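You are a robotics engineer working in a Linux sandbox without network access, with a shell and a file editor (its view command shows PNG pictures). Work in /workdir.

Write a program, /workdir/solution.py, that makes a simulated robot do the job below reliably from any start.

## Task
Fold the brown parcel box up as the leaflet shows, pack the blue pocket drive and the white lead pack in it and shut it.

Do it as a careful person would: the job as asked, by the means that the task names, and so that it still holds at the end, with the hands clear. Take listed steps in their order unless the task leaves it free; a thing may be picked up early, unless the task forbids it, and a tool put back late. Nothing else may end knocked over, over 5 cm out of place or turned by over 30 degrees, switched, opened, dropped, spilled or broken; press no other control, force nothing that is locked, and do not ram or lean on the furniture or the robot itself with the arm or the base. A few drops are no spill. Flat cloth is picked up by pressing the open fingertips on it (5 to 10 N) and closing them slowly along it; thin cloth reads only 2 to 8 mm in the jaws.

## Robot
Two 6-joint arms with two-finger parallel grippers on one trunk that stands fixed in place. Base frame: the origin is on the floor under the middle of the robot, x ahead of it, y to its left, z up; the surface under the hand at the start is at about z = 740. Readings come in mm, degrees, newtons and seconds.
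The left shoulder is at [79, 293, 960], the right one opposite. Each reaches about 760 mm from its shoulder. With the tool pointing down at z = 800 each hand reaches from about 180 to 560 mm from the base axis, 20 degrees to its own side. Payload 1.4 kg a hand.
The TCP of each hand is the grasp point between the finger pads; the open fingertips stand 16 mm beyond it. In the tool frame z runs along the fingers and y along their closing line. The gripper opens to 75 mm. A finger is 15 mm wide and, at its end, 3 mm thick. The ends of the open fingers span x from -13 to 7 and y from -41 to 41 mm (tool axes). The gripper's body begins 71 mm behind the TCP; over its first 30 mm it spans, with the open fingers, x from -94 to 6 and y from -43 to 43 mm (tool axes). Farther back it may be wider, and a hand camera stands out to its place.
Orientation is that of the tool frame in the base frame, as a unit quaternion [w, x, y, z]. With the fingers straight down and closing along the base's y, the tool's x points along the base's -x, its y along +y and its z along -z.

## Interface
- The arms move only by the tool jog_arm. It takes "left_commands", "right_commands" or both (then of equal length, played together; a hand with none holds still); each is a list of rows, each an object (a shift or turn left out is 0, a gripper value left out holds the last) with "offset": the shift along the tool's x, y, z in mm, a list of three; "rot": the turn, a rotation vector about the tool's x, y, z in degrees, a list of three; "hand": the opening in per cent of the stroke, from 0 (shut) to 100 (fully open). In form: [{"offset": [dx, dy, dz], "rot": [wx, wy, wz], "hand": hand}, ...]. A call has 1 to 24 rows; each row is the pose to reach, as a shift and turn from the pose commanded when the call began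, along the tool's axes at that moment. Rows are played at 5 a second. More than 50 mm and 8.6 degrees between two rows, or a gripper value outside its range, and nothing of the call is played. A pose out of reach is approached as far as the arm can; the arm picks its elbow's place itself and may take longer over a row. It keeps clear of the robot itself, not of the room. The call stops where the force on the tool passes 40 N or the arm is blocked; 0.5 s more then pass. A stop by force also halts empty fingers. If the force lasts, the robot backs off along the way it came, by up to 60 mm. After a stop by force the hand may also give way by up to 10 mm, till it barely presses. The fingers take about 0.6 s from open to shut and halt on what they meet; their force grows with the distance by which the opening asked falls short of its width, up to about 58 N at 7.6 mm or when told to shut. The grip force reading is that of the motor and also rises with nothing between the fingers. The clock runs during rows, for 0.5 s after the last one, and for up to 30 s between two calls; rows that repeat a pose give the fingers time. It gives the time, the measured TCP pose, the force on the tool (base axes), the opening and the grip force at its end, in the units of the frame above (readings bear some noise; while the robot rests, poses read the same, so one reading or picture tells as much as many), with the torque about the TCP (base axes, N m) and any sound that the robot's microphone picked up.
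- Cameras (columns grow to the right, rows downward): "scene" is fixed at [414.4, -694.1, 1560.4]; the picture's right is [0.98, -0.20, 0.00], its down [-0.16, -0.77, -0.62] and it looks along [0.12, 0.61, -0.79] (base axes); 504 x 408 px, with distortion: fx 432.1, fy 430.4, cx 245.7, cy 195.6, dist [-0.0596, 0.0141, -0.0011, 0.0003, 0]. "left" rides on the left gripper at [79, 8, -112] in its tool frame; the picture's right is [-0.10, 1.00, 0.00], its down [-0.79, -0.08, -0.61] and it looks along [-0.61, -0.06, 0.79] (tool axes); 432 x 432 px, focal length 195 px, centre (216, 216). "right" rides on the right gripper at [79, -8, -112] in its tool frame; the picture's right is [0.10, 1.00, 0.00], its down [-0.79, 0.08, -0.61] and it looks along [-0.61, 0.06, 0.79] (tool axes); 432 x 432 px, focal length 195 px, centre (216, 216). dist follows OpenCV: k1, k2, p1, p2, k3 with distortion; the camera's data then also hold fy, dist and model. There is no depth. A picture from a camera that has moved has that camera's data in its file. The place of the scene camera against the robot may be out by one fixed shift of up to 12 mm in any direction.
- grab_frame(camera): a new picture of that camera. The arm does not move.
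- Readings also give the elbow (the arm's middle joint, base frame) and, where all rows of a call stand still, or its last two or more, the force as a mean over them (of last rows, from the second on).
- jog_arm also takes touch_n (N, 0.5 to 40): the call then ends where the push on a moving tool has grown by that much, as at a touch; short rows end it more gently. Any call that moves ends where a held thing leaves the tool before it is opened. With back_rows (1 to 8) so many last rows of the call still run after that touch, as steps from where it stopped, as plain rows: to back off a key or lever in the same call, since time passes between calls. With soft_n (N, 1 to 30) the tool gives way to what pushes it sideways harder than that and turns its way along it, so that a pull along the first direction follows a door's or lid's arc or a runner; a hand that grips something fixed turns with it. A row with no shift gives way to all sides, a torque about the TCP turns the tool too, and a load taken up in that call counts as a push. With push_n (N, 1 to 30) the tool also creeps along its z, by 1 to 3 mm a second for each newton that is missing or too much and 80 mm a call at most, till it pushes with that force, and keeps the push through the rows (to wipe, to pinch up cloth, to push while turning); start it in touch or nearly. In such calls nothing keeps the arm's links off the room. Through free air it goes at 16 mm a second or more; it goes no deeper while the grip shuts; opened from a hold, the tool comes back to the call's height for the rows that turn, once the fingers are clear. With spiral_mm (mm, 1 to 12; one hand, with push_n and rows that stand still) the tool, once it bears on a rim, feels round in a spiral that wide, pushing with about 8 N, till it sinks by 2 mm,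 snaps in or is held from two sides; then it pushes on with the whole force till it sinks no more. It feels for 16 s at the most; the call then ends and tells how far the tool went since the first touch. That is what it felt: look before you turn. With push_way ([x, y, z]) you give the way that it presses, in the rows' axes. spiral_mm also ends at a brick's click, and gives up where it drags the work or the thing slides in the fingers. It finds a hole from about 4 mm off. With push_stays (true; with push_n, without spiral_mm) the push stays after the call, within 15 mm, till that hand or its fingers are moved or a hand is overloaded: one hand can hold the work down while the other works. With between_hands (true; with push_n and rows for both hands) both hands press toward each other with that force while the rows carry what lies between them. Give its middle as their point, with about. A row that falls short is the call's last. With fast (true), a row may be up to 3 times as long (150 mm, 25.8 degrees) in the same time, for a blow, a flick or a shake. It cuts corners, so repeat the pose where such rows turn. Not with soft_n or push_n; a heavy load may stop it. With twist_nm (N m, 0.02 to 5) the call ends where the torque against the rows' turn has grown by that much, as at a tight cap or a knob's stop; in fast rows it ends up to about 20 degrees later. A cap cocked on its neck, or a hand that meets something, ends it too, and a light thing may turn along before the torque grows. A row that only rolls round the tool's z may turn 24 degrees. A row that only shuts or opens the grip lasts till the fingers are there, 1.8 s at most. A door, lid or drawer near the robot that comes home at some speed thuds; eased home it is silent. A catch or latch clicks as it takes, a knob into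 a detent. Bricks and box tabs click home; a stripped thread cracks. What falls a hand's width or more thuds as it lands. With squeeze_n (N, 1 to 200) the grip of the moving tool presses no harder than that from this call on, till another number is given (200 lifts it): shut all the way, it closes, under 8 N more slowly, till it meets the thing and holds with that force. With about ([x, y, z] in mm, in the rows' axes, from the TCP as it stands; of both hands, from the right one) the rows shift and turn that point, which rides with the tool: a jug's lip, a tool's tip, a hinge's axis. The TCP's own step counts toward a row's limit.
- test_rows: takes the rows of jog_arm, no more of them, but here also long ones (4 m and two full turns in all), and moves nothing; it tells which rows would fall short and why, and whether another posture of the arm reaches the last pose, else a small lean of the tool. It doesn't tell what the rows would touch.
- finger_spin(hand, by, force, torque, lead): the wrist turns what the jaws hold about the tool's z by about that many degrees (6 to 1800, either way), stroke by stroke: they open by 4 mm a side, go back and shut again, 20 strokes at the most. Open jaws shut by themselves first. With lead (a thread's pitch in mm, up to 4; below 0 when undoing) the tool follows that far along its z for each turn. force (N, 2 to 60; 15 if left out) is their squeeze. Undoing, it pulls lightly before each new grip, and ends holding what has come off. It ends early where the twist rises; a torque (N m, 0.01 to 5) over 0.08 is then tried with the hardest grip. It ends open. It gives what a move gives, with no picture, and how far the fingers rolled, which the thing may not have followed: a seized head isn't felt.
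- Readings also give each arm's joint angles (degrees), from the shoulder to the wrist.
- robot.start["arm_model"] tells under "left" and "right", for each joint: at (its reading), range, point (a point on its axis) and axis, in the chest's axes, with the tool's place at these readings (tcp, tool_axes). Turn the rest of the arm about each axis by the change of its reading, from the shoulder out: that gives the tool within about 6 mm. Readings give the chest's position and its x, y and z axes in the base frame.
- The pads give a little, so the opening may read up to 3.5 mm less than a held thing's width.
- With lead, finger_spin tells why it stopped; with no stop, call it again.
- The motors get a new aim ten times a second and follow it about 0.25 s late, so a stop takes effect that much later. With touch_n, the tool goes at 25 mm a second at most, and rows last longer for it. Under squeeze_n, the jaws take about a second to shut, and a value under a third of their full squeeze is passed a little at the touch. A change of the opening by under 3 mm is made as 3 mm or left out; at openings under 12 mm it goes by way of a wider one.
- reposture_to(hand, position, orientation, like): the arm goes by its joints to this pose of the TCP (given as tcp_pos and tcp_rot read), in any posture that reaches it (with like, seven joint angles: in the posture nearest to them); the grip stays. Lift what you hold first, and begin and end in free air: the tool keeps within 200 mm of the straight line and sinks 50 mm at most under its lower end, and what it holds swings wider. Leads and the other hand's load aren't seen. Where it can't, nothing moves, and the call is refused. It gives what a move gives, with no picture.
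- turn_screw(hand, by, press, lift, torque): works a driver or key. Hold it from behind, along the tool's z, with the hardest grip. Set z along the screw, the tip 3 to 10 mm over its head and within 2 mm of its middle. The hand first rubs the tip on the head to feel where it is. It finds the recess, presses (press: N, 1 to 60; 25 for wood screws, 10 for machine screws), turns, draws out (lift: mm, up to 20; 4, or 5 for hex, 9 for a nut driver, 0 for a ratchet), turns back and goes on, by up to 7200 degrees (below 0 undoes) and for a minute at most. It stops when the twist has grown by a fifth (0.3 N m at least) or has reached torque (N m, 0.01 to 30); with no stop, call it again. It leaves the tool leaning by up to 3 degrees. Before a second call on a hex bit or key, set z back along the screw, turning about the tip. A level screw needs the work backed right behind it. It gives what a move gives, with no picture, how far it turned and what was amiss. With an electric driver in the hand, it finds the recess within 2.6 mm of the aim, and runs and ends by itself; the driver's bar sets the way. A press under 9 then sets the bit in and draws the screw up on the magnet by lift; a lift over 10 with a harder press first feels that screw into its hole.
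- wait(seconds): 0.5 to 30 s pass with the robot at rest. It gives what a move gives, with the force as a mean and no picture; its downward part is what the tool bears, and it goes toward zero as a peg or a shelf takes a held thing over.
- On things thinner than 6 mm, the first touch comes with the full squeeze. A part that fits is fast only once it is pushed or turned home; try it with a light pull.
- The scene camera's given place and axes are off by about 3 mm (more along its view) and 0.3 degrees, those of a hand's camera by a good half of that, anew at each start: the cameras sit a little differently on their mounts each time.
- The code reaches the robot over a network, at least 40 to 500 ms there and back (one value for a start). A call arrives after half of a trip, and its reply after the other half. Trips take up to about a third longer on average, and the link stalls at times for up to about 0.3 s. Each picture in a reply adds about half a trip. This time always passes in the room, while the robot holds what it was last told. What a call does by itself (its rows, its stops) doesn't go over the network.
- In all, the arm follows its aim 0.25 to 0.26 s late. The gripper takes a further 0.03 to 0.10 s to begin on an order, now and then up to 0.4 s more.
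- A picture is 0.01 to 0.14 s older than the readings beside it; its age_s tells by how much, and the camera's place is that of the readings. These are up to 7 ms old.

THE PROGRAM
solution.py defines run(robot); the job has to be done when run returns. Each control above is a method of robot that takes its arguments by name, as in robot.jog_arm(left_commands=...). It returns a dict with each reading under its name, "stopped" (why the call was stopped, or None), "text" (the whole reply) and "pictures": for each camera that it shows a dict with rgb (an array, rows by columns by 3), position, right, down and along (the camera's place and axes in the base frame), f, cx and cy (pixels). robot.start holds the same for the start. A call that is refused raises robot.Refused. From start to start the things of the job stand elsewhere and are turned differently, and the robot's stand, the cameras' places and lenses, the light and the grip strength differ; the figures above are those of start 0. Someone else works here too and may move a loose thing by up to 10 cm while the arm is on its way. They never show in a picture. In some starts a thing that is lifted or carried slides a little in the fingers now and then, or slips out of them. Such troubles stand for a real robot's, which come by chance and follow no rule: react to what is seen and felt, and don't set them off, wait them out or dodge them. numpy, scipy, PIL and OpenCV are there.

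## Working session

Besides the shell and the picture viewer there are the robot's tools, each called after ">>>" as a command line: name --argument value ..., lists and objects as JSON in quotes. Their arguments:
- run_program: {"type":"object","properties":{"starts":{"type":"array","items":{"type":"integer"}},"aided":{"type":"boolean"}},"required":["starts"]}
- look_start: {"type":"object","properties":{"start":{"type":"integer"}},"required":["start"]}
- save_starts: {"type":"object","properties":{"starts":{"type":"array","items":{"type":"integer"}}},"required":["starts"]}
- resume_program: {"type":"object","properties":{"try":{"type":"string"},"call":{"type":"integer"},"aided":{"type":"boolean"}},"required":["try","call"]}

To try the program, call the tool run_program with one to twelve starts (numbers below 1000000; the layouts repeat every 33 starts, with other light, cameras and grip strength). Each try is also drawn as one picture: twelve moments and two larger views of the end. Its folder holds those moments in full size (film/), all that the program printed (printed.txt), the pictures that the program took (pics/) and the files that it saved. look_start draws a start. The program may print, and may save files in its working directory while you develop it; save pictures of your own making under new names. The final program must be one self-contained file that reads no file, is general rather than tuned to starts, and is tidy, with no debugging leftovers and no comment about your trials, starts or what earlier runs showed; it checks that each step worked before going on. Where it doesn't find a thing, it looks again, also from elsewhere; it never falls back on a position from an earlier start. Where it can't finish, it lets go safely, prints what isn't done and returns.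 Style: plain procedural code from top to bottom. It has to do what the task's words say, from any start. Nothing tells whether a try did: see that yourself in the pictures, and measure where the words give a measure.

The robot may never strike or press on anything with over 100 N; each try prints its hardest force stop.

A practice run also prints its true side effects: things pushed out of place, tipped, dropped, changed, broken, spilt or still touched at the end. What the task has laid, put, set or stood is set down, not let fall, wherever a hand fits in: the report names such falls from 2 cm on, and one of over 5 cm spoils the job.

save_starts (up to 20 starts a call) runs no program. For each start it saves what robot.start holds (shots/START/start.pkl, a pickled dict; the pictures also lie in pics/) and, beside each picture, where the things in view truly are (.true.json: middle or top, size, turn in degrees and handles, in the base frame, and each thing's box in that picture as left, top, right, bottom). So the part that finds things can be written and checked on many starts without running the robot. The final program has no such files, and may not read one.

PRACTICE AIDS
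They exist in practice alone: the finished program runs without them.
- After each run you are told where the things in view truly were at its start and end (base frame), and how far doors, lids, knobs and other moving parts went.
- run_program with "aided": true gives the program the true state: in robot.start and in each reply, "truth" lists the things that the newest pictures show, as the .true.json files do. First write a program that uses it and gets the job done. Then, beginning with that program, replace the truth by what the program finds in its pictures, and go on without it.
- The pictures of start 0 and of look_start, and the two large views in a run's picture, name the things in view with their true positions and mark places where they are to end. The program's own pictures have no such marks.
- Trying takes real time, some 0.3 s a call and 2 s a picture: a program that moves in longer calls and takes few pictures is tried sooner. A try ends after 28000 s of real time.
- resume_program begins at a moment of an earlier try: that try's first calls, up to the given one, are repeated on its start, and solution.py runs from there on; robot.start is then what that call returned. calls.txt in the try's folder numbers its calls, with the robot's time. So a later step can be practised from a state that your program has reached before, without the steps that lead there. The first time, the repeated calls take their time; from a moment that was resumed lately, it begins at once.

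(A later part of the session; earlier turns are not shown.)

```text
truly, at the start (base frame, mm): brown parcel box middle [479.0, -118.0, 741.0], turned -150.0 degrees; blue pocket drive middle [664.0, 227.0, 748.0], turned -12.0 degrees; brown parcel box inside top [479.0, -120.0, 743.0], turned -150.0 degrees; white lead pack middle [643.0, 78.0, 750.0], turned -112.0 degrees; brown parcel box right side middle [384.0, -172.0, 741.0], turned to 0.0 degrees (shut 90.0, open 0.0); brown parcel box right front ear middle [331.0, -79.0, 741.0], turned to -0.0 degrees (shut 90.0, open 0.0); brown parcel box right back ear middle [437.0, -264.0, 741.0], turned to 0.0 degrees (shut 90.0, open 0.0); brown parcel box front wall middle [426.0, -26.0, 741.0], turned to -0.0 degrees (shut 90.0, open 0.0); brown parcel box wall top middle [412.0, -2.0, 741.0], turned to -0.0 degrees (shut 90.0, open 0.0); brown parcel box back wall middle [531.0, -210.0, 741.0], turned to -0.0 degrees (shut 90.0, open 0.0); brown parcel box inner wall middle [398.0, 22.0, 741.0], turned to 0.0 degrees (shut 90.0, open 0.0); brown parcel box right lid wing middle [498.0, -350.0, 741.0], turned to 0.0 degrees (shut 90.0, open 0.0); brown parcel box left side middle [573.0, -64.0, 741.0], turned to 0.0 degrees (shut 90.0, open 0.0); brown parcel box left front ear middle [519.0, 29.0, 741.0], turned to -0.0 degrees (shut 90.0, open 0.0); brown parcel box lid middle [582.0, -298.0, 741.0], turned to 0.0 degrees (shut 90.0, open 0.0); brown parcel box left back ear middle [625.0, -156.0, 741.0], turned to 0.0 degrees (shut 90.0, open 0.0)
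truly, at the end (base frame, mm): brown parcel box middle [481.0, -26.0, 741.0], turned -161.0 degrees; brown parcel box inside top [481.0, -28.0, 743.0], turned -161.0 degrees; white lead pack middle [643.0, 78.0, 750.0], turned -112.0 degrees; brown parcel box right side middle [382.0, -61.0, 755.0], turned to 34.5 degrees (shut 90.0, open 0.0); brown parcel box right front ear middle [347.0, 41.0, 755.0], turned to -0.2 degrees (shut 90.0, open 0.0); brown parcel box right back ear middle [417.0, -160.0, 755.0], turned to 0.3 degrees (shut 90.0, open 0.0); brown parcel box front wall middle [446.0, 74.0, 742.0], turned to 0.5 degrees (shut 90.0, open 0.0); brown parcel box back wall middle [516.0, -127.0, 741.0], turned to 0.0 degrees (shut 90.0, open 0.0); brown parcel box wall top middle [437.0, 100.0, 742.0], turned to -0.0 degrees (shut 90.0, open 0.0); brown parcel box left side middle [565.0, 3.0, 766.0], turned to 78.8 degrees (shut 90.0, open 0.0); brown parcel box inner wall middle [428.0, 126.0, 742.0], turned to -0.1 degrees (shut 90.0, open 0.0); brown parcel box left front ear middle [530.0, 104.0, 766.0], turned to -0.4 degrees (shut 90.0, open 0.0); brown parcel box left back ear middle [600.0, -97.0, 765.0], turned to -0.4 degrees (shut 90.0, open 0.0); brown parcel box right lid wing middle [457.0, -257.0, 742.0], turned to 0.2 degrees (shut 90.0, open 0.0); brown parcel box lid middle [549.0, -222.0, 741.0], turned to -0.0 degrees (shut 90.0, open 0.0); brown parcel box left lid wing middle [643.0, -193.0, 742.0], turned to 0.4 degrees (shut 90.0, open 0.0)
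truly, parts that move: brown parcel box right side turns from 90 (shut) to 0 (open) degrees: 0 at the start, 0 to 78.9 on the way, 34.5 at the end; brown parcel box right front ear turns from 90 (shut) to 0 (open) degrees: -0 at the start, -0.2 to -0 on the way, -0.2 at the end; brown parcel box right back ear turns from 90 (shut) to 0 (open) degrees: 0 at the start, 0 to 0.4 on the way, 0.3 at the end; brown parcel box front wall turns from 90 (shut) to 0 (open) degrees: -0 at the start, -0 to 0.7 on the way, 0.5 at the end; brown parcel box wall top turns from 90 (shut) to 0 (open) degrees: -0 at the start, -0 to -0 on the way, -0 at the end; brown parcel box back wall turns from 90 (shut) to 0 (open) degrees: -0 at the start, -0.7 to 0.4 on the way, 0 at the end; brown parcel box inner wall turns from 90 (shut) to 0 (open) degrees: 0 at the start, -0.1 to 0 on the way, -0.1 at the end; brown parcel box right lid wing turns from 90 (shut) to 0 (open) degrees: 0 at the start, 0 to 0.2 on the way, 0.2 at the end

start 37: the program ran to its end; ended at 670 s after 324 calls; force stops 0; side effects: none; picture: runs/074_start37/film.png
truly, at the start (base frame, mm): brown parcel box middle [347.0, -66.0, 741.0], turned -164.0 degrees; blue pocket drive middle [453.0, 267.0, 748.0], turned -146.0 degrees; brown parcel box inside top [348.0, -68.0, 743.0], turned -164.0 degrees; white lead pack middle [325.0, 302.0, 750.0], turned -8.0 degrees; brown parcel box right side middle [243.0, -95.0, 741.0], turned to 0.0 degrees (shut 90.0, open 0.0); brown parcel box right front ear middle [214.0, 8.0, 741.0], turned to -0.0 degrees (shut 90.0, open 0.0); brown parcel box front wall middle [318.0, 36.0, 741.0], turned to -0.0 degrees (shut 90.0, open 0.0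); brown parcel box right back ear middle [271.0, -197.0, 741.0], turned to 0.0 degrees (shut 90.0, open 0.0); brown parcel box wall top middle [311.0, 63.0, 741.0], turned to -0.0 degrees (shut 90.0, open 0.0); brown parcel box back wall middle [376.0, -168.0, 741.0], turned to -0.0 degrees (shut 90.0, open 0.0); brown parcel box inner wall middle [303.0, 90.0, 741.0], turned to 0.0 degrees (shut 90.0, open 0.0); brown parcel box left side middle [452.0, -37.0, 741.0], turned to 0.0 degrees (shut 90.0, open 0.0); brown parcel box left front ear middle [423.0, 67.0, 741.0], turned to -0.0 degrees (shut 90.0, open 0.0); brown parcel box left back ear middle [480.0, -138.0, 741.0], turned to 0.0 degrees (shut 90.0, open 0.0); brown parcel box right lid wing middle [309.0, -295.0, 741.0], turned to 0.0 degrees (shut 90.0, open 0.0); brown parcel box lid middle [403.0, -266.0, 741.0], turned to 0.0 degrees (shut 90.0, open 0.0)
truly, at the end (base frame, mm): brown parcel box middle [378.0, -98.0, 741.0], turned 172.0 degrees; blue pocket drive middle [453.0, 267.0, 748.0], turned -146.0 degrees; brown parcel box inside top [378.0, -99.0, 743.0], turned 172.0 degrees; white lead pack middle [325.0, 302.0, 750.0], turned -8.0 degrees; brown parcel box inner wall middle [401.0, 62.0, 742.0], turned to -0.2 degrees (shut 90.0, open 0.0); brown parcel box wall top middle [397.0, 35.0, 742.0], turned to -0.2 degrees (shut 90.0, open 0.0); brown parcel box back wall middle [363.0, -203.0, 742.0], turned to 0.1 degrees (shut 90.0, open 0.0); brown parcel box right back ear middle [307.0, -166.0, 770.0], turned to 92.0 degrees (shut 90.0, open 0.0); brown parcel box left back ear middle [426.0, -182.0, 769.0], turned to 92.7 degrees (shut 90.0, open 0.0); brown parcel box front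 wall middle [393.0, 7.0, 742.0], turned to 0.4 degrees (shut 90.0, open 0.0); brown parcel box lid middle [349.0, -303.0, 742.0], turned to -0.1 degrees (shut 90.0, open 0.0); brown parcel box right front ear middle [331.0, -13.0, 770.0], turned to 91.7 degrees (shut 90.0, open 0.0); brown parcel box left front ear middle [447.0, -30.0, 770.0], turned to 91.7 degrees (shut 90.0, open 0.0); brown parcel box right lid wing middle [251.0, -292.0, 742.0], turned to 0.3 degrees (shut 90.0, open 0.0); brown parcel box left lid wing middle [445.0, -320.0, 742.0], turned to 0.2 degrees (shut 90.0, open 0.0); brown parcel box right side middle [291.0, -85.0, 766.0], turned to 81.7 degrees (shut 90.0, open 0.0)
truly, parts that move: brown parcel box right side turns from 90 (shut) to 0 (open) degrees: 0 at the start, 0 to 129.9 on the way, 81.7 at the end; brown parcel box right front ear turns from 90 (shut) to 0 (open) degrees: -0 at the start, -1.1 to 168.4 on the way, 91.7 at the end; brown parcel box front wall turns from 90 (shut) to 0 (open) degrees: -0 at the start, -0 to 0.4 on the way, 0.4 at the end; brown parcel box right back ear turns from 90 (shut) to 0 (open) degrees: 0 at the start, -1.2 to 170.7 on the way, 92 at the end; brown parcel box wall top turns from 90 (shut) to 0 (open) degrees: -0 at the start, -0.3 to -0 on the way, -0.2 at the end; brown parcel box back wall turns from 90 (shut) to 0 (open) degrees: -0 at the start, -0.3 to 0.3 on the way, 0.1 at the end; brown parcel box inner wall turns from 90 (shut) to 0 (open) degrees: 0 at the start, -0.3 to 0 on the way, -0.2 at the end; brown parcel box left side turns from 90 (shut) to 0 (open) degrees: 0 at the start, 0 to 135.8 on the way, 82.4 at the end

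start 38: the program ran to its end; ended at 845 s after 354 calls; force stops 0; side effects: none; picture: runs/074_start38/film.png
truly, at the start (base frame, mm): brown parcel box middle [442.0, -165.0, 741.0], turned 154.0 degrees; blue pocket drive middle [371.0, 80.0, 748.0], turned -137.0 degrees; brown parcel box inside top [441.0, -167.0, 743.0], turned 154.0 degrees; white lead pack middle [378.0, 275.0, 750.0], turned 163.0 degrees; brown parcel box right back ear middle [298.0, -213.0, 741.0], turned to 0.0 degrees (shut 90.0, open 0.0); brown parcel box back wall middle [396.0, -261.0, 741.0], turned to -0.0 degrees (shut 90.0, open 0.0); brown parcel box right side middle [344.0, -118.0, 741.0], turned to 0.0 degrees (shut 90.0, open 0.0); brown parcel box right lid wing middle [262.0, -311.0, 741.0], turned to 0.0 degrees (shut 90.0, open 0.0); brown parcel box lid middle [351.0, -352.0, 741.0], turned to -0.0 degrees (shut 90.0, open 0.0); brown parcel box left back ear middle [493.0, -308.0, 741.0], turned to 0.0 degrees (shut 90.0, open 0.0); brown parcel box right front ear middle [392.0, -21.0, 741.0], turned to -0.0 degrees (shut 90.0, open 0.0); brown parcel box left side middle [540.0, -213.0, 741.0], turned to -0.0 degrees (shut 90.0, open 0.0); brown parcel box front wall middle [489.0, -70.0, 741.0], turned to -0.0 degrees (shut 90.0, open 0.0); brown parcel box left lid wing middle [438.0, -398.0, 741.0], turned to 0.0 degrees (shut 90.0, open 0.0); brown parcel box wall top middle [501.0, -45.0, 741.0], turned to -0.0 degrees (shut 90.0, open 0.0); brown parcel box lid flap middle [309.0, -438.0, 741.0], turned to 0.0 degrees (shut 90.0, open 0.0)
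truly, at the end (base frame, mm): brown parcel box middle [397.0, -81.0, 741.0], turned 178.0 degrees; blue pocket drive middle [488.0, 196.0, 748.0], turned -120.0 degrees; brown parcel box inside top [397.0, -83.0, 743.0], turned 178.0 degrees; white lead pack middle [378.0, 275.0, 750.0], turned 163.0 degrees; brown parcel box inner wall middle [400.0, 9.0, 797.0], turned to 68.9 degrees (shut 90.0, open 0.0); brown parcel box wall top middle [401.0, 31.0, 784.0], turned to 33.3 degrees (shut 90.0, open 0.0); brown parcel box front wall middle [400.0, 15.0, 761.0], turned to 52.0 degrees (shut 90.0, open 0.0); brown parcel box left front ear middle [458.0, -5.0, 770.0], turned to 88.2 degrees (shut 90.0, open 0.0); brown parcel box right front ear middle [341.0, 0.0, 770.0], turned to 88.2 degrees (shut 90.0, open 0.0); brown parcel box right back ear middle [334.0, -156.0, 770.0], turned to 91.7 degrees (shut 90.0, open 0.0); brown parcel box back wall middle [393.0, -188.0, 741.0], turned to 0.0 degrees (shut 90.0, open 0.0); brown parcel box left back ear middle [454.0, -161.0, 770.0], turned to 92.8 degrees (shut 90.0, open 0.0); brown parcel box lid middle [389.0, -289.0, 741.0], turned to -0.0 degrees (shut 90.0, open 0.0); brown parcel box left lid wing middle [487.0, -295.0, 742.0], turned to 0.1 degrees (shut 90.0, open 0.0); brown parcel box right lid wing middle [290.0, -288.0, 742.0], turned to 0.0 degrees (shut 90.0, open 0.0); brown parcel box left side middle [484.0, -85.0, 766.0], turned to 82.0 degrees (shut 90.0, open 0.0)
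truly, parts that move: brown parcel box right back ear turns from 90 (shut) to 0 (open) degrees: 0 at the start, -1.3 to 172 on the way, 91.7 at the end; brown parcel box back wall turns from 90 (shut) to 0 (open) degrees: -0 at the start, -0.1 to 0.7 on the way, 0 at the end; brown parcel box right side turns from 90 (shut) to 0 (open) degrees: 0 at the start, 0 to 134.3 on the way, 81.9 at the end; brown parcel box right lid wing turns from 90 (shut) to 0 (open) degrees: 0 at the start, 0 to 0 on the way, 0 at the end; brown parcel box lid turns from 90 (shut) to 0 (open) degrees: -0 at the start, -0.3 to 0.1 on the way, -0 at the end; brown parcel box left back ear turns from 90 (shut) to 0 (open) degrees: 0 at the start, -1.3 to 172 on the way, 92.8 at the end; brown parcel box right front ear turns from 90 (shut) to 0 (open) degrees: -0 at the start, -1.3 to 172 on the way, 88.2 at the end; brown parcel box left side turns from 90 (shut) to 0 (open) degrees: -0 at the start, -0 to 136.6 on the way, 82 at the end

start 39: the program ran to its end; ended at 1051 s after 498 calls; force stops 0; side effects: none; picture: runs/074_start39/film.png
truly, at the start (base frame, mm): brown parcel box middle [520.0, -166.0, 741.0], turned 171.0 degrees; blue pocket drive middle [534.0, 242.0, 748.0], turned 31.0 degrees; brown parcel box inside top [520.0, -167.0, 743.0], turned 171.0 degrees; white lead pack middle [428.0, 55.0, 750.0], turned -154.0 degrees; brown parcel box lid flap middle [474.0, -466.0, 741.0], turned to 0.0 degrees (shut 90.0, open 0.0); brown parcel box right lid wing middle [391.0, -359.0, 741.0], turned to 0.0 degrees (shut 90.0, open 0.0); brown parcel box lid middle [489.0, -370.0, 741.0], turned to 0.0 degrees (shut 90.0, open 0.0);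 brown parcel box right back ear middle [397.0, -253.0, 741.0], turned to 0.0 degrees (shut 90.0, open 0.0); brown parcel box left lid wing middle [586.0, -388.0, 741.0], turned to 0.0 degrees (shut 90.0, open 0.0); brown parcel box back wall middle [504.0, -271.0, 741.0], turned to -0.0 degrees (shut 90.0, open 0.0); brown parcel box left back ear middle [611.0, -287.0, 741.0], turned to 0.0 degrees (shut 90.0, open 0.0); brown parcel box right side middle [413.0, -149.0, 741.0], turned to 0.0 degrees (shut 90.0, open 0.0)
truly, at the end (base frame, mm): brown parcel box back wall middle [387.0, -165.0, 766.0], turned to 87.3 degrees (shut 90.0, open 0.0); brown parcel box lid middle [394.0, -90.0, 793.0], turned to 90.8 degrees (shut 90.0, open 0.0); brown parcel box right lid wing middle [315.0, -79.0, 774.0], turned to 88.6 degrees (shut 90.0, open 0.0); brown parcel box right side middle [311.0, -75.0, 766.0], turned to 89.7 degrees (shut 90.0, open 0.0); brown parcel box left side middle [479.0, -90.0, 766.0], turned to 89.2 degrees (shut 90.0, open 0.0); brown parcel box lid flap middle [401.0, -13.0, 776.0], turned to 88.5 degrees (shut 90.0, open 0.0); brown parcel box wall top middle [402.0, -4.0, 791.0], turned to 88.4 degrees (shut 90.0, open 0.0); brown parcel box front wall middle [402.0, -1.0, 766.0], turned to 89.4 degrees (shut 90.0, open 0.0)
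truly, parts that move: brown parcel box lid flap turns from 90 (shut) to 0 (open) degrees: 0 at the start, 0 to 135.9 on the way, 88.5 at the end; brown parcel box right lid wing turns from 90 (shut) to 0 (open) degrees: 0 at the start, 0 to 129.3 on the way, 88.6 at the end; brown parcel box lid turns from 90 (shut) to 0 (open) degrees: 0 at the start, -0.5 to 90.8 on the way, 90.8 at the end; brown parcel box right back ear turns from 90 (shut) to 0 (open) degrees: 0 at the start, -0.6 to 172 on the way, 89.4 at the end; brown parcel box left lid wing turns from 90 (shut) to 0 (open) degrees: 0 at the start, 0 to 132.3 on the way, 88.8 at the end; brown parcel box back wall turns from 90 (shut) to 0 (open) degrees: -0 at the start, -0.5 to 90.6 on the way, 87.3 at the end; brown parcel box left back ear turns from 90 (shut) to 0 (open) degrees: 0 at the start, -3.2 to 172 on the way, 89.4 at the end; brown parcel box right side turns from 90 (shut) to 0 (open) degrees: 0 at the start, 0 to 134.5 on the way, 89.7 at the end

start 40: the program ran to its end; ended at 826 s after 390 calls; force stops 0; side effects: none; picture: runs/074_start40/film.png
truly, at the start (base frame, mm): brown parcel box middle [483.0, -43.0, 741.0], turned -172.0 degrees; blue pocket drive middle [561.0, 262.0, 748.0], turned -153.0 degrees; brown parcel box inside top [484.0, -45.0, 743.0], turned -172.0 degrees; white lead pack middle [374.0, 235.0, 750.0], turned -160.0 degrees; brown parcel box lid flap middle [525.0, -344.0, 741.0], turned to 0.0 degrees (shut 90.0, open 0.0); brown parcel box right lid wing middle [415.0, -265.0, 741.0], turned to 0.0 degrees (shut 90.0, open 0.0); brown parcel box lid middle [512.0, -249.0, 741.0], turned to 0.0 degrees (shut 90.0,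 open 0.0); brown parcel box right back ear middle [390.0, -163.0, 741.0], turned to 0.0 degrees (shut 90.0, open 0.0); brown parcel box left lid wing middle [610.0, -238.0, 741.0], turned to 0.0 degrees (shut 90.0, open 0.0); brown parcel box back wall middle [498.0, -149.0, 741.0], turned to -0.0 degrees (shut 90.0, open 0.0)
truly, at the end (base frame, mm): brown parcel box middle [390.0, -80.0, 741.0], turned 178.0 degrees; blue pocket drive middle [561.0, 262.0, 748.0], turned -153.0 degrees; brown parcel box inside top [390.0, -82.0, 743.0], turned 178.0 degrees; white lead pack middle [374.0, 235.0, 750.0], turned -160.0 degrees; brown parcel box inner wall middle [394.0, 10.0, 798.0], turned to 64.5 degrees (shut 90.0, open 0.0); brown parcel box wall top middle [394.0, 32.0, 783.0], turned to 37.3 degrees (shut 90.0, open 0.0); brown parcel box front wall middle [394.0, 17.0, 761.0], turned to 51.4 degrees (shut 90.0, open 0.0); brown parcel box left front ear middle [452.0, -4.0, 770.0], turned to 88.2 degrees (shut 90.0, open 0.0); brown parcel box right front ear middle [335.0, 1.0, 770.0], turned to 88.2 degrees (shut 90.0, open 0.0); brown parcel box right back ear middle [327.0, -155.0, 769.0], turned to 91.6 degrees (shut 90.0, open 0.0); brown parcel box back wall middle [386.0, -186.0, 742.0], turned to 0.2 degrees (shut 90.0, open 0.0); brown parcel box left back ear middle [447.0, -160.0, 770.0], turned to 91.8 degrees (shut 90.0, open 0.0); brown parcel box lid middle [382.0, -287.0, 742.0], turned to -0.2 degrees (shut 90.0, open 0.0); brown parcel box right lid wing middle [283.0, -287.0, 742.0], turned to 0.1 degrees (shut 90.0, open 0.0); brown parcel box left lid wing middle [480.0, -294.0, 742.0], turned to 0.2 degrees (shut 90.0, open 0.0);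 brown parcel box right side middle [303.0, -77.0, 766.0], turned to 82.5 degrees (shut 90.0, open 0.0)
truly, parts that move: brown parcel box lid flap turns from 90 (shut) to 0 (open) degrees: 0 at the start, 0 to 0 on the way, 0 at the end; brown parcel box right lid wing turns from 90 (shut) to 0 (open) degrees: 0 at the start, 0 to 0.1 on the way, 0.1 at the end; brown parcel box lid turns from 90 (shut) to 0 (open) degrees: 0 at the start, -0.3 to 0.2 on the way, -0.2 at the end; brown parcel box right back ear turns from 90 (shut) to 0 (open) degrees: 0 at the start, -1.2 to 172 on the way, 91.6 at the end; brown parcel box left lid wing turns from 90 (shut) to 0 (open) degrees: 0 at the start, 0 to 0.2 on the way, 0.2 at the end; brown parcel box back wall turns from 90 (shut) to 0 (open) degrees: -0 at the start, -0.4 to 1.3 on the way, 0.2 at the end; brown parcel box inner wall turns from 90 (shut) to 0 (open) degrees: 0 at the start, 0 to 116.5 on the way, 64.5 at the end; brown parcel box wall top turns from 90 (shut) to 0 (open) degrees: -0 at the start, -0.1 to 93.5 on the way, 37.3 at the end

start 42: the program ran to its end; ended at 984 s after 437 calls; force stops 0; side effects: none; picture: runs/074_start42/film.png
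truly, at the start (base frame, mm): brown parcel box middle [359.0, -65.0, 741.0], turned 160.0 degrees; blue pocket drive middle [517.0, 286.0, 748.0], turned 154.0 degrees; brown parcel box inside top [359.0, -66.0, 743.0], turned 160.0 degrees; white lead pack middle [339.0, 220.0, 750.0], turned 83.0 degrees; brown parcel box right side middle [257.0, -28.0, 741.0], turned to 0.0 degrees (shut 90.0, open 0.0); brown parcel box right back ear middle [221.0, -127.0, 741.0], turned to 0.0 degrees (shut 90.0, open 0.0); brown parcel box back wall middle [323.0, -165.0, 741.0], turned to -0.0 degrees (shut 90.0, open 0.0); brown parcel box right front ear middle [294.0, 73.0, 741.0], turned to -0.0 degrees (shut 90.0, open 0.0); brown parcel box right lid wing middle [195.0, -229.0, 741.0], turned to 0.0 degrees (shut 90.0, open 0.0); brown parcel box front wall middle [395.0, 35.0, 741.0], turned to -0.0 degrees (shut 90.0, open 0.0); brown parcel box lid middle [289.0, -260.0, 741.0], turned to 0.0 degrees (shut 90.0, open 0.0); brown parcel box wall top middle [405.0, 61.0, 741.0], turned to -0.0 degrees (shut 90.0, open 0.0); brown parcel box left side middle [461.0, -102.0, 741.0], turned to 0.0 degrees (shut 90.0, open 0.0); brown parcel box left back ear middle [425.0, -201.0, 741.0], turned to 0.0 degrees (shut 90.0, open 0.0); brown parcel box inner wall middle [414.0, 87.0, 741.0], turned to 0.0 degrees (shut 90.0, open 0.0); brown parcel box left front ear middle [498.0, -1.0, 741.0], turned to -0.0 degrees (shut 90.0, open 0.0)
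truly, at the end (base frame, mm): brown parcel box back wall middle [377.0, -170.0, 766.0], turned to 87.3 degrees (shut 90.0, open 0.0); brown parcel box lid middle [387.0, -95.0, 792.0], turned to 91.7 degrees (shut 90.0, open 0.0); brown parcel box right side middle [305.0, -77.0, 766.0], turned to 89.1 degrees (shut 90.0, open 0.0); brown parcel box left side middle [472.0, -100.0, 766.0], turned to 89.1 degrees (shut 90.0, open 0.0); brown parcel box lid flap middle [398.0, -19.0, 773.0], turned to 87.8 degrees (shut 90.0, open 0.0); brown parcel box wall top middle [399.0, -11.0, 791.0], turned to 88.0 degrees (shut 90.0, open 0.0); brown parcel box front wall middle [400.0, -7.0, 766.0], turned to 89.4 degrees (shut 90.0, open 0.0); ring binder middle [731.0, 375.0, 899.0], turned -90.0 degrees; ring binder middle [728.0, 460.0, 899.0], turned -90.0 degrees
truly, parts that move: brown parcel box right side turns from 90 (shut) to 0 (open) degrees: 0 at the start, 0 to 135.9 on the way, 89.1 at the end; brown parcel box right back ear turns from 90 (shut) to 0 (open) degrees: 0 at the start, -2.1 to 172 on the way, 89.4 at the end; brown parcel box back wall turns from 90 (shut) to 0 (open) degrees: -0 at the start, -0.5 to 90.6 on the way, 87.3 at the end; brown parcel box right front ear turns from 90 (shut) to 0 (open) degrees: -0 at the start, -1.9 to 172 on the way, 89.6 at the end; brown parcel box right lid wing turns from 90 (shut) to 0 (open) degrees: 0 at the start, 0 to 135.9 on the way, 89.8 at the end; brown parcel box front wall turns from 90 (shut) to 0 (open) degrees: -0 at the start, -0 to 93.3 on the way, 89.4 at the end; brown parcel box lid turns from 90 (shut) to 0 (open) degrees: 0 at the start, -0.6 to 91.7 on the way, 91.7 at the end; brown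 parcel box wall top turns from 90 (shut) to 0 (open) degrees: -0 at the start, -0.1 to 93.2 on the way, 88 at the end

start 43: the program ran to its end; ended at 1276 s after 563 calls; force stops 4, the hardest at 42 N; side effects: none; picture: runs/074_start43/film.png
truly, at the start (base frame, mm): brown parcel box middle [363.0, -204.0, 741.0], turned -156.0 degrees; blue pocket drive middle [548.0, 67.0, 748.0], turned -38.0 degrees; brown parcel box inside top [364.0, -206.0, 743.0], turned -156.0 degrees; white lead pack middle [427.0, 190.0, 750.0], turned -90.0 degrees; brown parcel box right side middle [264.0, -248.0, 741.0], turned to 0.0 degrees (shut 90.0, open 0.0); brown parcel box back wall middle [406.0, -301.0, 741.0], turned to -0.0 degrees (shut 90.0, open 0.0); brown parcel box front wall middle [320.0, -107.0, 741.0], turned to -0.0 degrees (shut 90.0, open 0.0); brown parcel box right back ear middle [307.0, -345.0, 741.0], turned to 0.0 degrees (shut 90.0, open 0.0); brown parcel box right front ear middle [221.0, -150.0, 741.0], turned to -0.0 degrees (shut 90.0, open 0.0); brown parcel box wall top middle [309.0, -81.0, 741.0], turned to -0.0 degrees (shut 90.0, open 0.0); brown parcel box left side middle [463.0, -160.0, 741.0], turned to 0.0 degrees (shut 90.0, open 0.0); brown parcel box inner wall middle [298.0, -56.0, 741.0], turned to 0.0 degrees (shut 90.0, open 0.0); brown parcel box left back ear middle [505.0, -257.0, 741.0], turned to 0.0 degrees (shut 90.0, open 0.0); brown parcel box left front ear middle [419.0, -62.0, 741.0], turned to -0.0 degrees (shut 90.0, open 0.0); brown parcel box lid middle [447.0, -394.0, 741.0], turned to 0.0 degrees (shut 90.0, open 0.0); brown parcel box right lid wing middle [359.0,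 -436.0, 741.0], turned to 0.0 degrees (shut 90.0, open 0.0)
truly, at the end (base frame, mm): brown parcel box back wall middle [374.0, -185.0, 766.0], turned to 87.8 degrees (shut 90.0, open 0.0); brown parcel box lid middle [382.0, -110.0, 792.0], turned to 91.2 degrees (shut 90.0, open 0.0); brown parcel box right lid wing middle [303.0, -97.0, 773.0], turned to 88.7 degrees (shut 90.0, open 0.0); brown parcel box right side middle [299.0, -94.0, 766.0], turned to 90.0 degrees (shut 90.0, open 0.0); brown parcel box left side middle [467.0, -113.0, 766.0], turned to 89.1 degrees (shut 90.0, open 0.0); brown parcel box lid flap middle [391.0, -33.0, 773.0], turned to 88.4 degrees (shut 90.0, open 0.0); brown parcel box wall top middle [392.0, -25.0, 791.0], turned to 87.8 degrees (shut 90.0, open 0.0); brown parcel box front wall middle [392.0, -22.0, 766.0], turned to 89.4 degrees (shut 90.0, open 0.0)
truly, parts that move: brown parcel box right side turns from 90 (shut) to 0 (open) degrees: 0 at the start, 0 to 130 on the way, 90 at the end; brown parcel box back wall turns from 90 (shut) to 0 (open) degrees: -0 at the start, -0.5 to 90.6 on the way, 87.8 at the end; brown parcel box front wall turns from 90 (shut) to 0 (open) degrees: -0 at the start, -0 to 93.3 on the way, 89.4 at the end; brown parcel box right back ear turns from 90 (shut) to 0 (open) degrees: 0 at the start, -1.3 to 172 on the way, 89.5 at the end; brown parcel box right front ear turns from 90 (shut) to 0 (open) degrees: -0 at the start, -1.2 to 172 on the way, 89.6 at the end; brown parcel box wall top turns from 90 (shut) to 0 (open) degrees: -0 at the start, -0.3 to 93.4 on the way, 87.8 at the end; brown parcel box left side turns from 90 (shut) to 0 (open) degrees: 0 at the start, 0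 to 134.6 on the way, 89.1 at the end; brown parcel box inner wall turns from 90 (shut) to 0 (open) degrees: 0 at the start, -0.1 to 105 on the way, 91.4 at the end

start 44: the program ran to its end; ended at 988 s after 468 calls; force stops 1, the hardest at 40 N; side effects: none; picture: runs/074_start44/film.png
truly, at the start (base frame, mm): brown parcel box middle [446.0, -127.0, 741.0], turned 169.0 degrees; blue pocket drive middle [652.0, 154.0, 748.0], turned -128.0 degrees; brown parcel box inside top [445.0, -129.0, 743.0], turned 169.0 degrees; white lead pack middle [486.0, 143.0, 750.0], turned -146.0 degrees; brown parcel box right side middle [339.0, -106.0, 741.0], turned to 0.0 degrees (shut 90.0, open 0.0); brown parcel box right back ear middle [319.0, -210.0, 741.0], turned to 0.0 degrees (shut 90.0, open 0.0); brown parcel box right front ear middle [360.0, -1.0, 741.0], turned to -0.0 degrees (shut 90.0, open 0.0); brown parcel box back wall middle [425.0, -231.0, 741.0], turned to -0.0 degrees (shut 90.0, open 0.0); brown parcel box front wall middle [466.0, -23.0, 741.0], turned to -0.0 degrees (shut 90.0, open 0.0); brown parcel box right lid wing middle [308.0, -315.0, 741.0], turned to 0.0 degrees (shut 90.0, open 0.0); brown parcel box wall top middle [472.0, 4.0, 741.0], turned to -0.0 degrees (shut 90.0, open 0.0); brown parcel box inner wall middle [477.0, 31.0, 741.0], turned to 0.0 degrees (shut 90.0, open 0.0); brown parcel box lid middle [406.0, -330.0, 741.0], turned to 0.0 degrees (shut 90.0, open 0.0); brown parcel box left side middle [552.0, -148.0, 741.0], turned to 0.0 degrees (shut 90.0, open 0.0); brown parcel box left back ear middle [532.0, -252.0, 741.0], turned to 0.0 degrees (shut 90.0, open 0.0); brown parcel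 box left front ear middle [573.0, -43.0, 741.0], turned to -0.0 degrees (shut 90.0, open 0.0)
truly, at the end (base frame, mm): brown parcel box back wall middle [384.0, -190.0, 766.0], turned to 88.7 degrees (shut 90.0, open 0.0); brown parcel box lid middle [391.0, -114.0, 791.0], turned to 90.9 degrees (shut 90.0, open 0.0); brown parcel box right lid wing middle [313.0, -103.0, 772.0], turned to 90.2 degrees (shut 90.0, open 0.0); brown parcel box right side middle [308.0, -100.0, 766.0], turned to 89.3 degrees (shut 90.0, open 0.0); brown parcel box left side middle [476.0, -117.0, 766.0], turned to 89.1 degrees (shut 90.0, open 0.0); brown parcel box wall top middle [400.0, -30.0, 791.0], turned to 87.7 degrees (shut 90.0, open 0.0); brown parcel box lid flap middle [399.0, -38.0, 771.0], turned to 88.9 degrees (shut 90.0, open 0.0); brown parcel box front wall middle [400.0, -27.0, 766.0], turned to 89.4 degrees (shut 90.0, open 0.0)
truly, parts that move: brown parcel box right side turns from 90 (shut) to 0 (open) degrees: 0 at the start, 0 to 134.7 on the way, 89.3 at the end; brown parcel box right back ear turns from 90 (shut) to 0 (open) degrees: 0 at the start, -1.1 to 172 on the way, 89.5 at the end; brown parcel box right front ear turns from 90 (shut) to 0 (open) degrees: -0 at the start, -1.1 to 172 on the way, 89.6 at the end; brown parcel box back wall turns from 90 (shut) to 0 (open) degrees: -0 at the start, -0.2 to 90.5 on the way, 88.7 at the end; brown parcel box front wall turns from 90 (shut) to 0 (open) degrees: -0 at the start, -0 to 93.1 on the way, 89.4 at the end; brown parcel box right lid wing turns from 90 (shut) to 0 (open) degrees: 0 at the start, 0 to 138.9 on the way, 90.2 at the end; brown parcel box wall top turns from 90 (shut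) to 0 (open) degrees: -0 at the start, -0.2 to 93.2 on the way, 87.7 at the end; brown parcel box inner wall turns from 90 (shut) to 0 (open) degrees: 0 at the start, -0.1 to 107.5 on the way, 91.4 at the end

start 45: the program ran to its end; ended at 864 s after 374 calls; force stops 1, the hardest at 40 N; side effects: none; picture: runs/074_start45/film.png
truly, at the start (base frame, mm): brown parcel box middle [481.0, -172.0, 741.0], turned -180.0 degrees; blue pocket drive middle [595.0, 264.0, 748.0], turned -133.0 degrees; brown parcel box inside top [481.0, -174.0, 743.0], turned -180.0 degrees; white lead pack middle [401.0, 112.0, 750.0], turned 152.0 degrees; brown parcel box right lid wing middle [384.0, -383.0, 741.0], turned to 0.0 degrees (shut 90.0, open 0.0); brown parcel box right back ear middle [373.0, -278.0, 741.0], turned to 0.0 degrees (shut 90.0, open 0.0); brown parcel box lid flap middle [483.0, -476.0, 741.0], turned to 0.0 degrees (shut 90.0, open 0.0); brown parcel box lid middle [482.0, -379.0, 741.0], turned to 0.0 degrees (shut 90.0, open 0.0); brown parcel box back wall middle [482.0, -278.0, 741.0], turned to -0.0 degrees (shut 90.0, open 0.0); brown parcel box right side middle [373.0, -173.0, 741.0], turned to 0.0 degrees (shut 90.0, open 0.0); brown parcel box left lid wing middle [581.0, -382.0, 741.0], turned to 0.0 degrees (shut 90.0, open 0.0)
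truly, at the end (base frame, mm): brown parcel box middle [393.0, -129.0, 741.0], turned -174.0 degrees; blue pocket drive middle [595.0, 264.0, 748.0], turned -133.0 degrees; brown parcel box inside top [393.0, -131.0, 743.0], turned -174.0 degrees; white lead pack middle [426.0, 207.0, 750.0], turned 150.0 degrees; brown parcel box inner wall middle [384.0, -40.0, 797.0], turned to 63.7 degrees (shut 90.0, open 0.0); brown parcel box wall top middle [382.0, -18.0, 784.0], turned to 38.4 degrees (shut 90.0, open 0.0); brown parcel box front wall middle [383.0, -33.0, 761.0], turned to 52.0 degrees (shut 90.0, open 0.0); brown parcel box left front ear middle [443.0, -44.0, 770.0], turned to 88.1 degrees (shut 90.0, open 0.0); brown parcel box right front ear middle [327.0, -56.0, 770.0], turned to 88.2 degrees (shut 90.0, open 0.0); brown parcel box left back ear middle [461.0, -200.0, 770.0], turned to 92.3 degrees (shut 90.0, open 0.0); brown parcel box back wall middle [404.0, -235.0, 742.0], turned to 0.2 degrees (shut 90.0, open 0.0); brown parcel box right back ear middle [341.0, -209.0, 769.0], turned to 97.8 degrees (shut 90.0, open 0.0); brown parcel box lid middle [414.0, -335.0, 742.0], turned to -0.2 degrees (shut 90.0, open 0.0); brown parcel box right lid wing middle [317.0, -348.0, 742.0], turned to 0.2 degrees (shut 90.0, open 0.0); brown parcel box left lid wing middle [512.0, -328.0, 742.0], turned to 0.2 degrees (shut 90.0, open 0.0); brown parcel box right side middle [306.0, -138.0, 766.0], turned to 82.8 degrees (shut 90.0, open 0.0)
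truly, parts that move: brown parcel box right lid wing turns from 90 (shut) to 0 (open) degrees: 0 at the start, 0 to 0.3 on the way, 0.2 at the end; brown parcel box right back ear turns from 90 (shut) to 0 (open) degrees: 0 at the start, -1.1 to 172 on the way, 97.8 at the end; brown parcel box lid flap turns from 90 (shut) to 0 (open) degrees: 0 at the start, 0 to 0 on the way, 0 at the end; brown parcel box lid turns from 90 (shut) to 0 (open) degrees: 0 at the start, -0.3 to 0.1 on the way, -0.2 at the end; brown parcel box back wall turns from 90 (shut) to 0 (open) degrees: -0 at the start, -0.2 to 0.9 on the way, 0.2 at the end; brown parcel box right side turns from 90 (shut) to 0 (open) degrees: 0 at the start, 0 to 134.7 on the way, 82.8 at the end; brown parcel box left lid wing turns from 90 (shut) to 0 (open) degrees: 0 at the start, 0 to 0.2 on the way, 0.2 at the end; brown parcel box left back ear turns from 90 (shut) to 0 (open) degrees: 0 at the start, -0.7 to 172 on the way, 92.3 at the end
```

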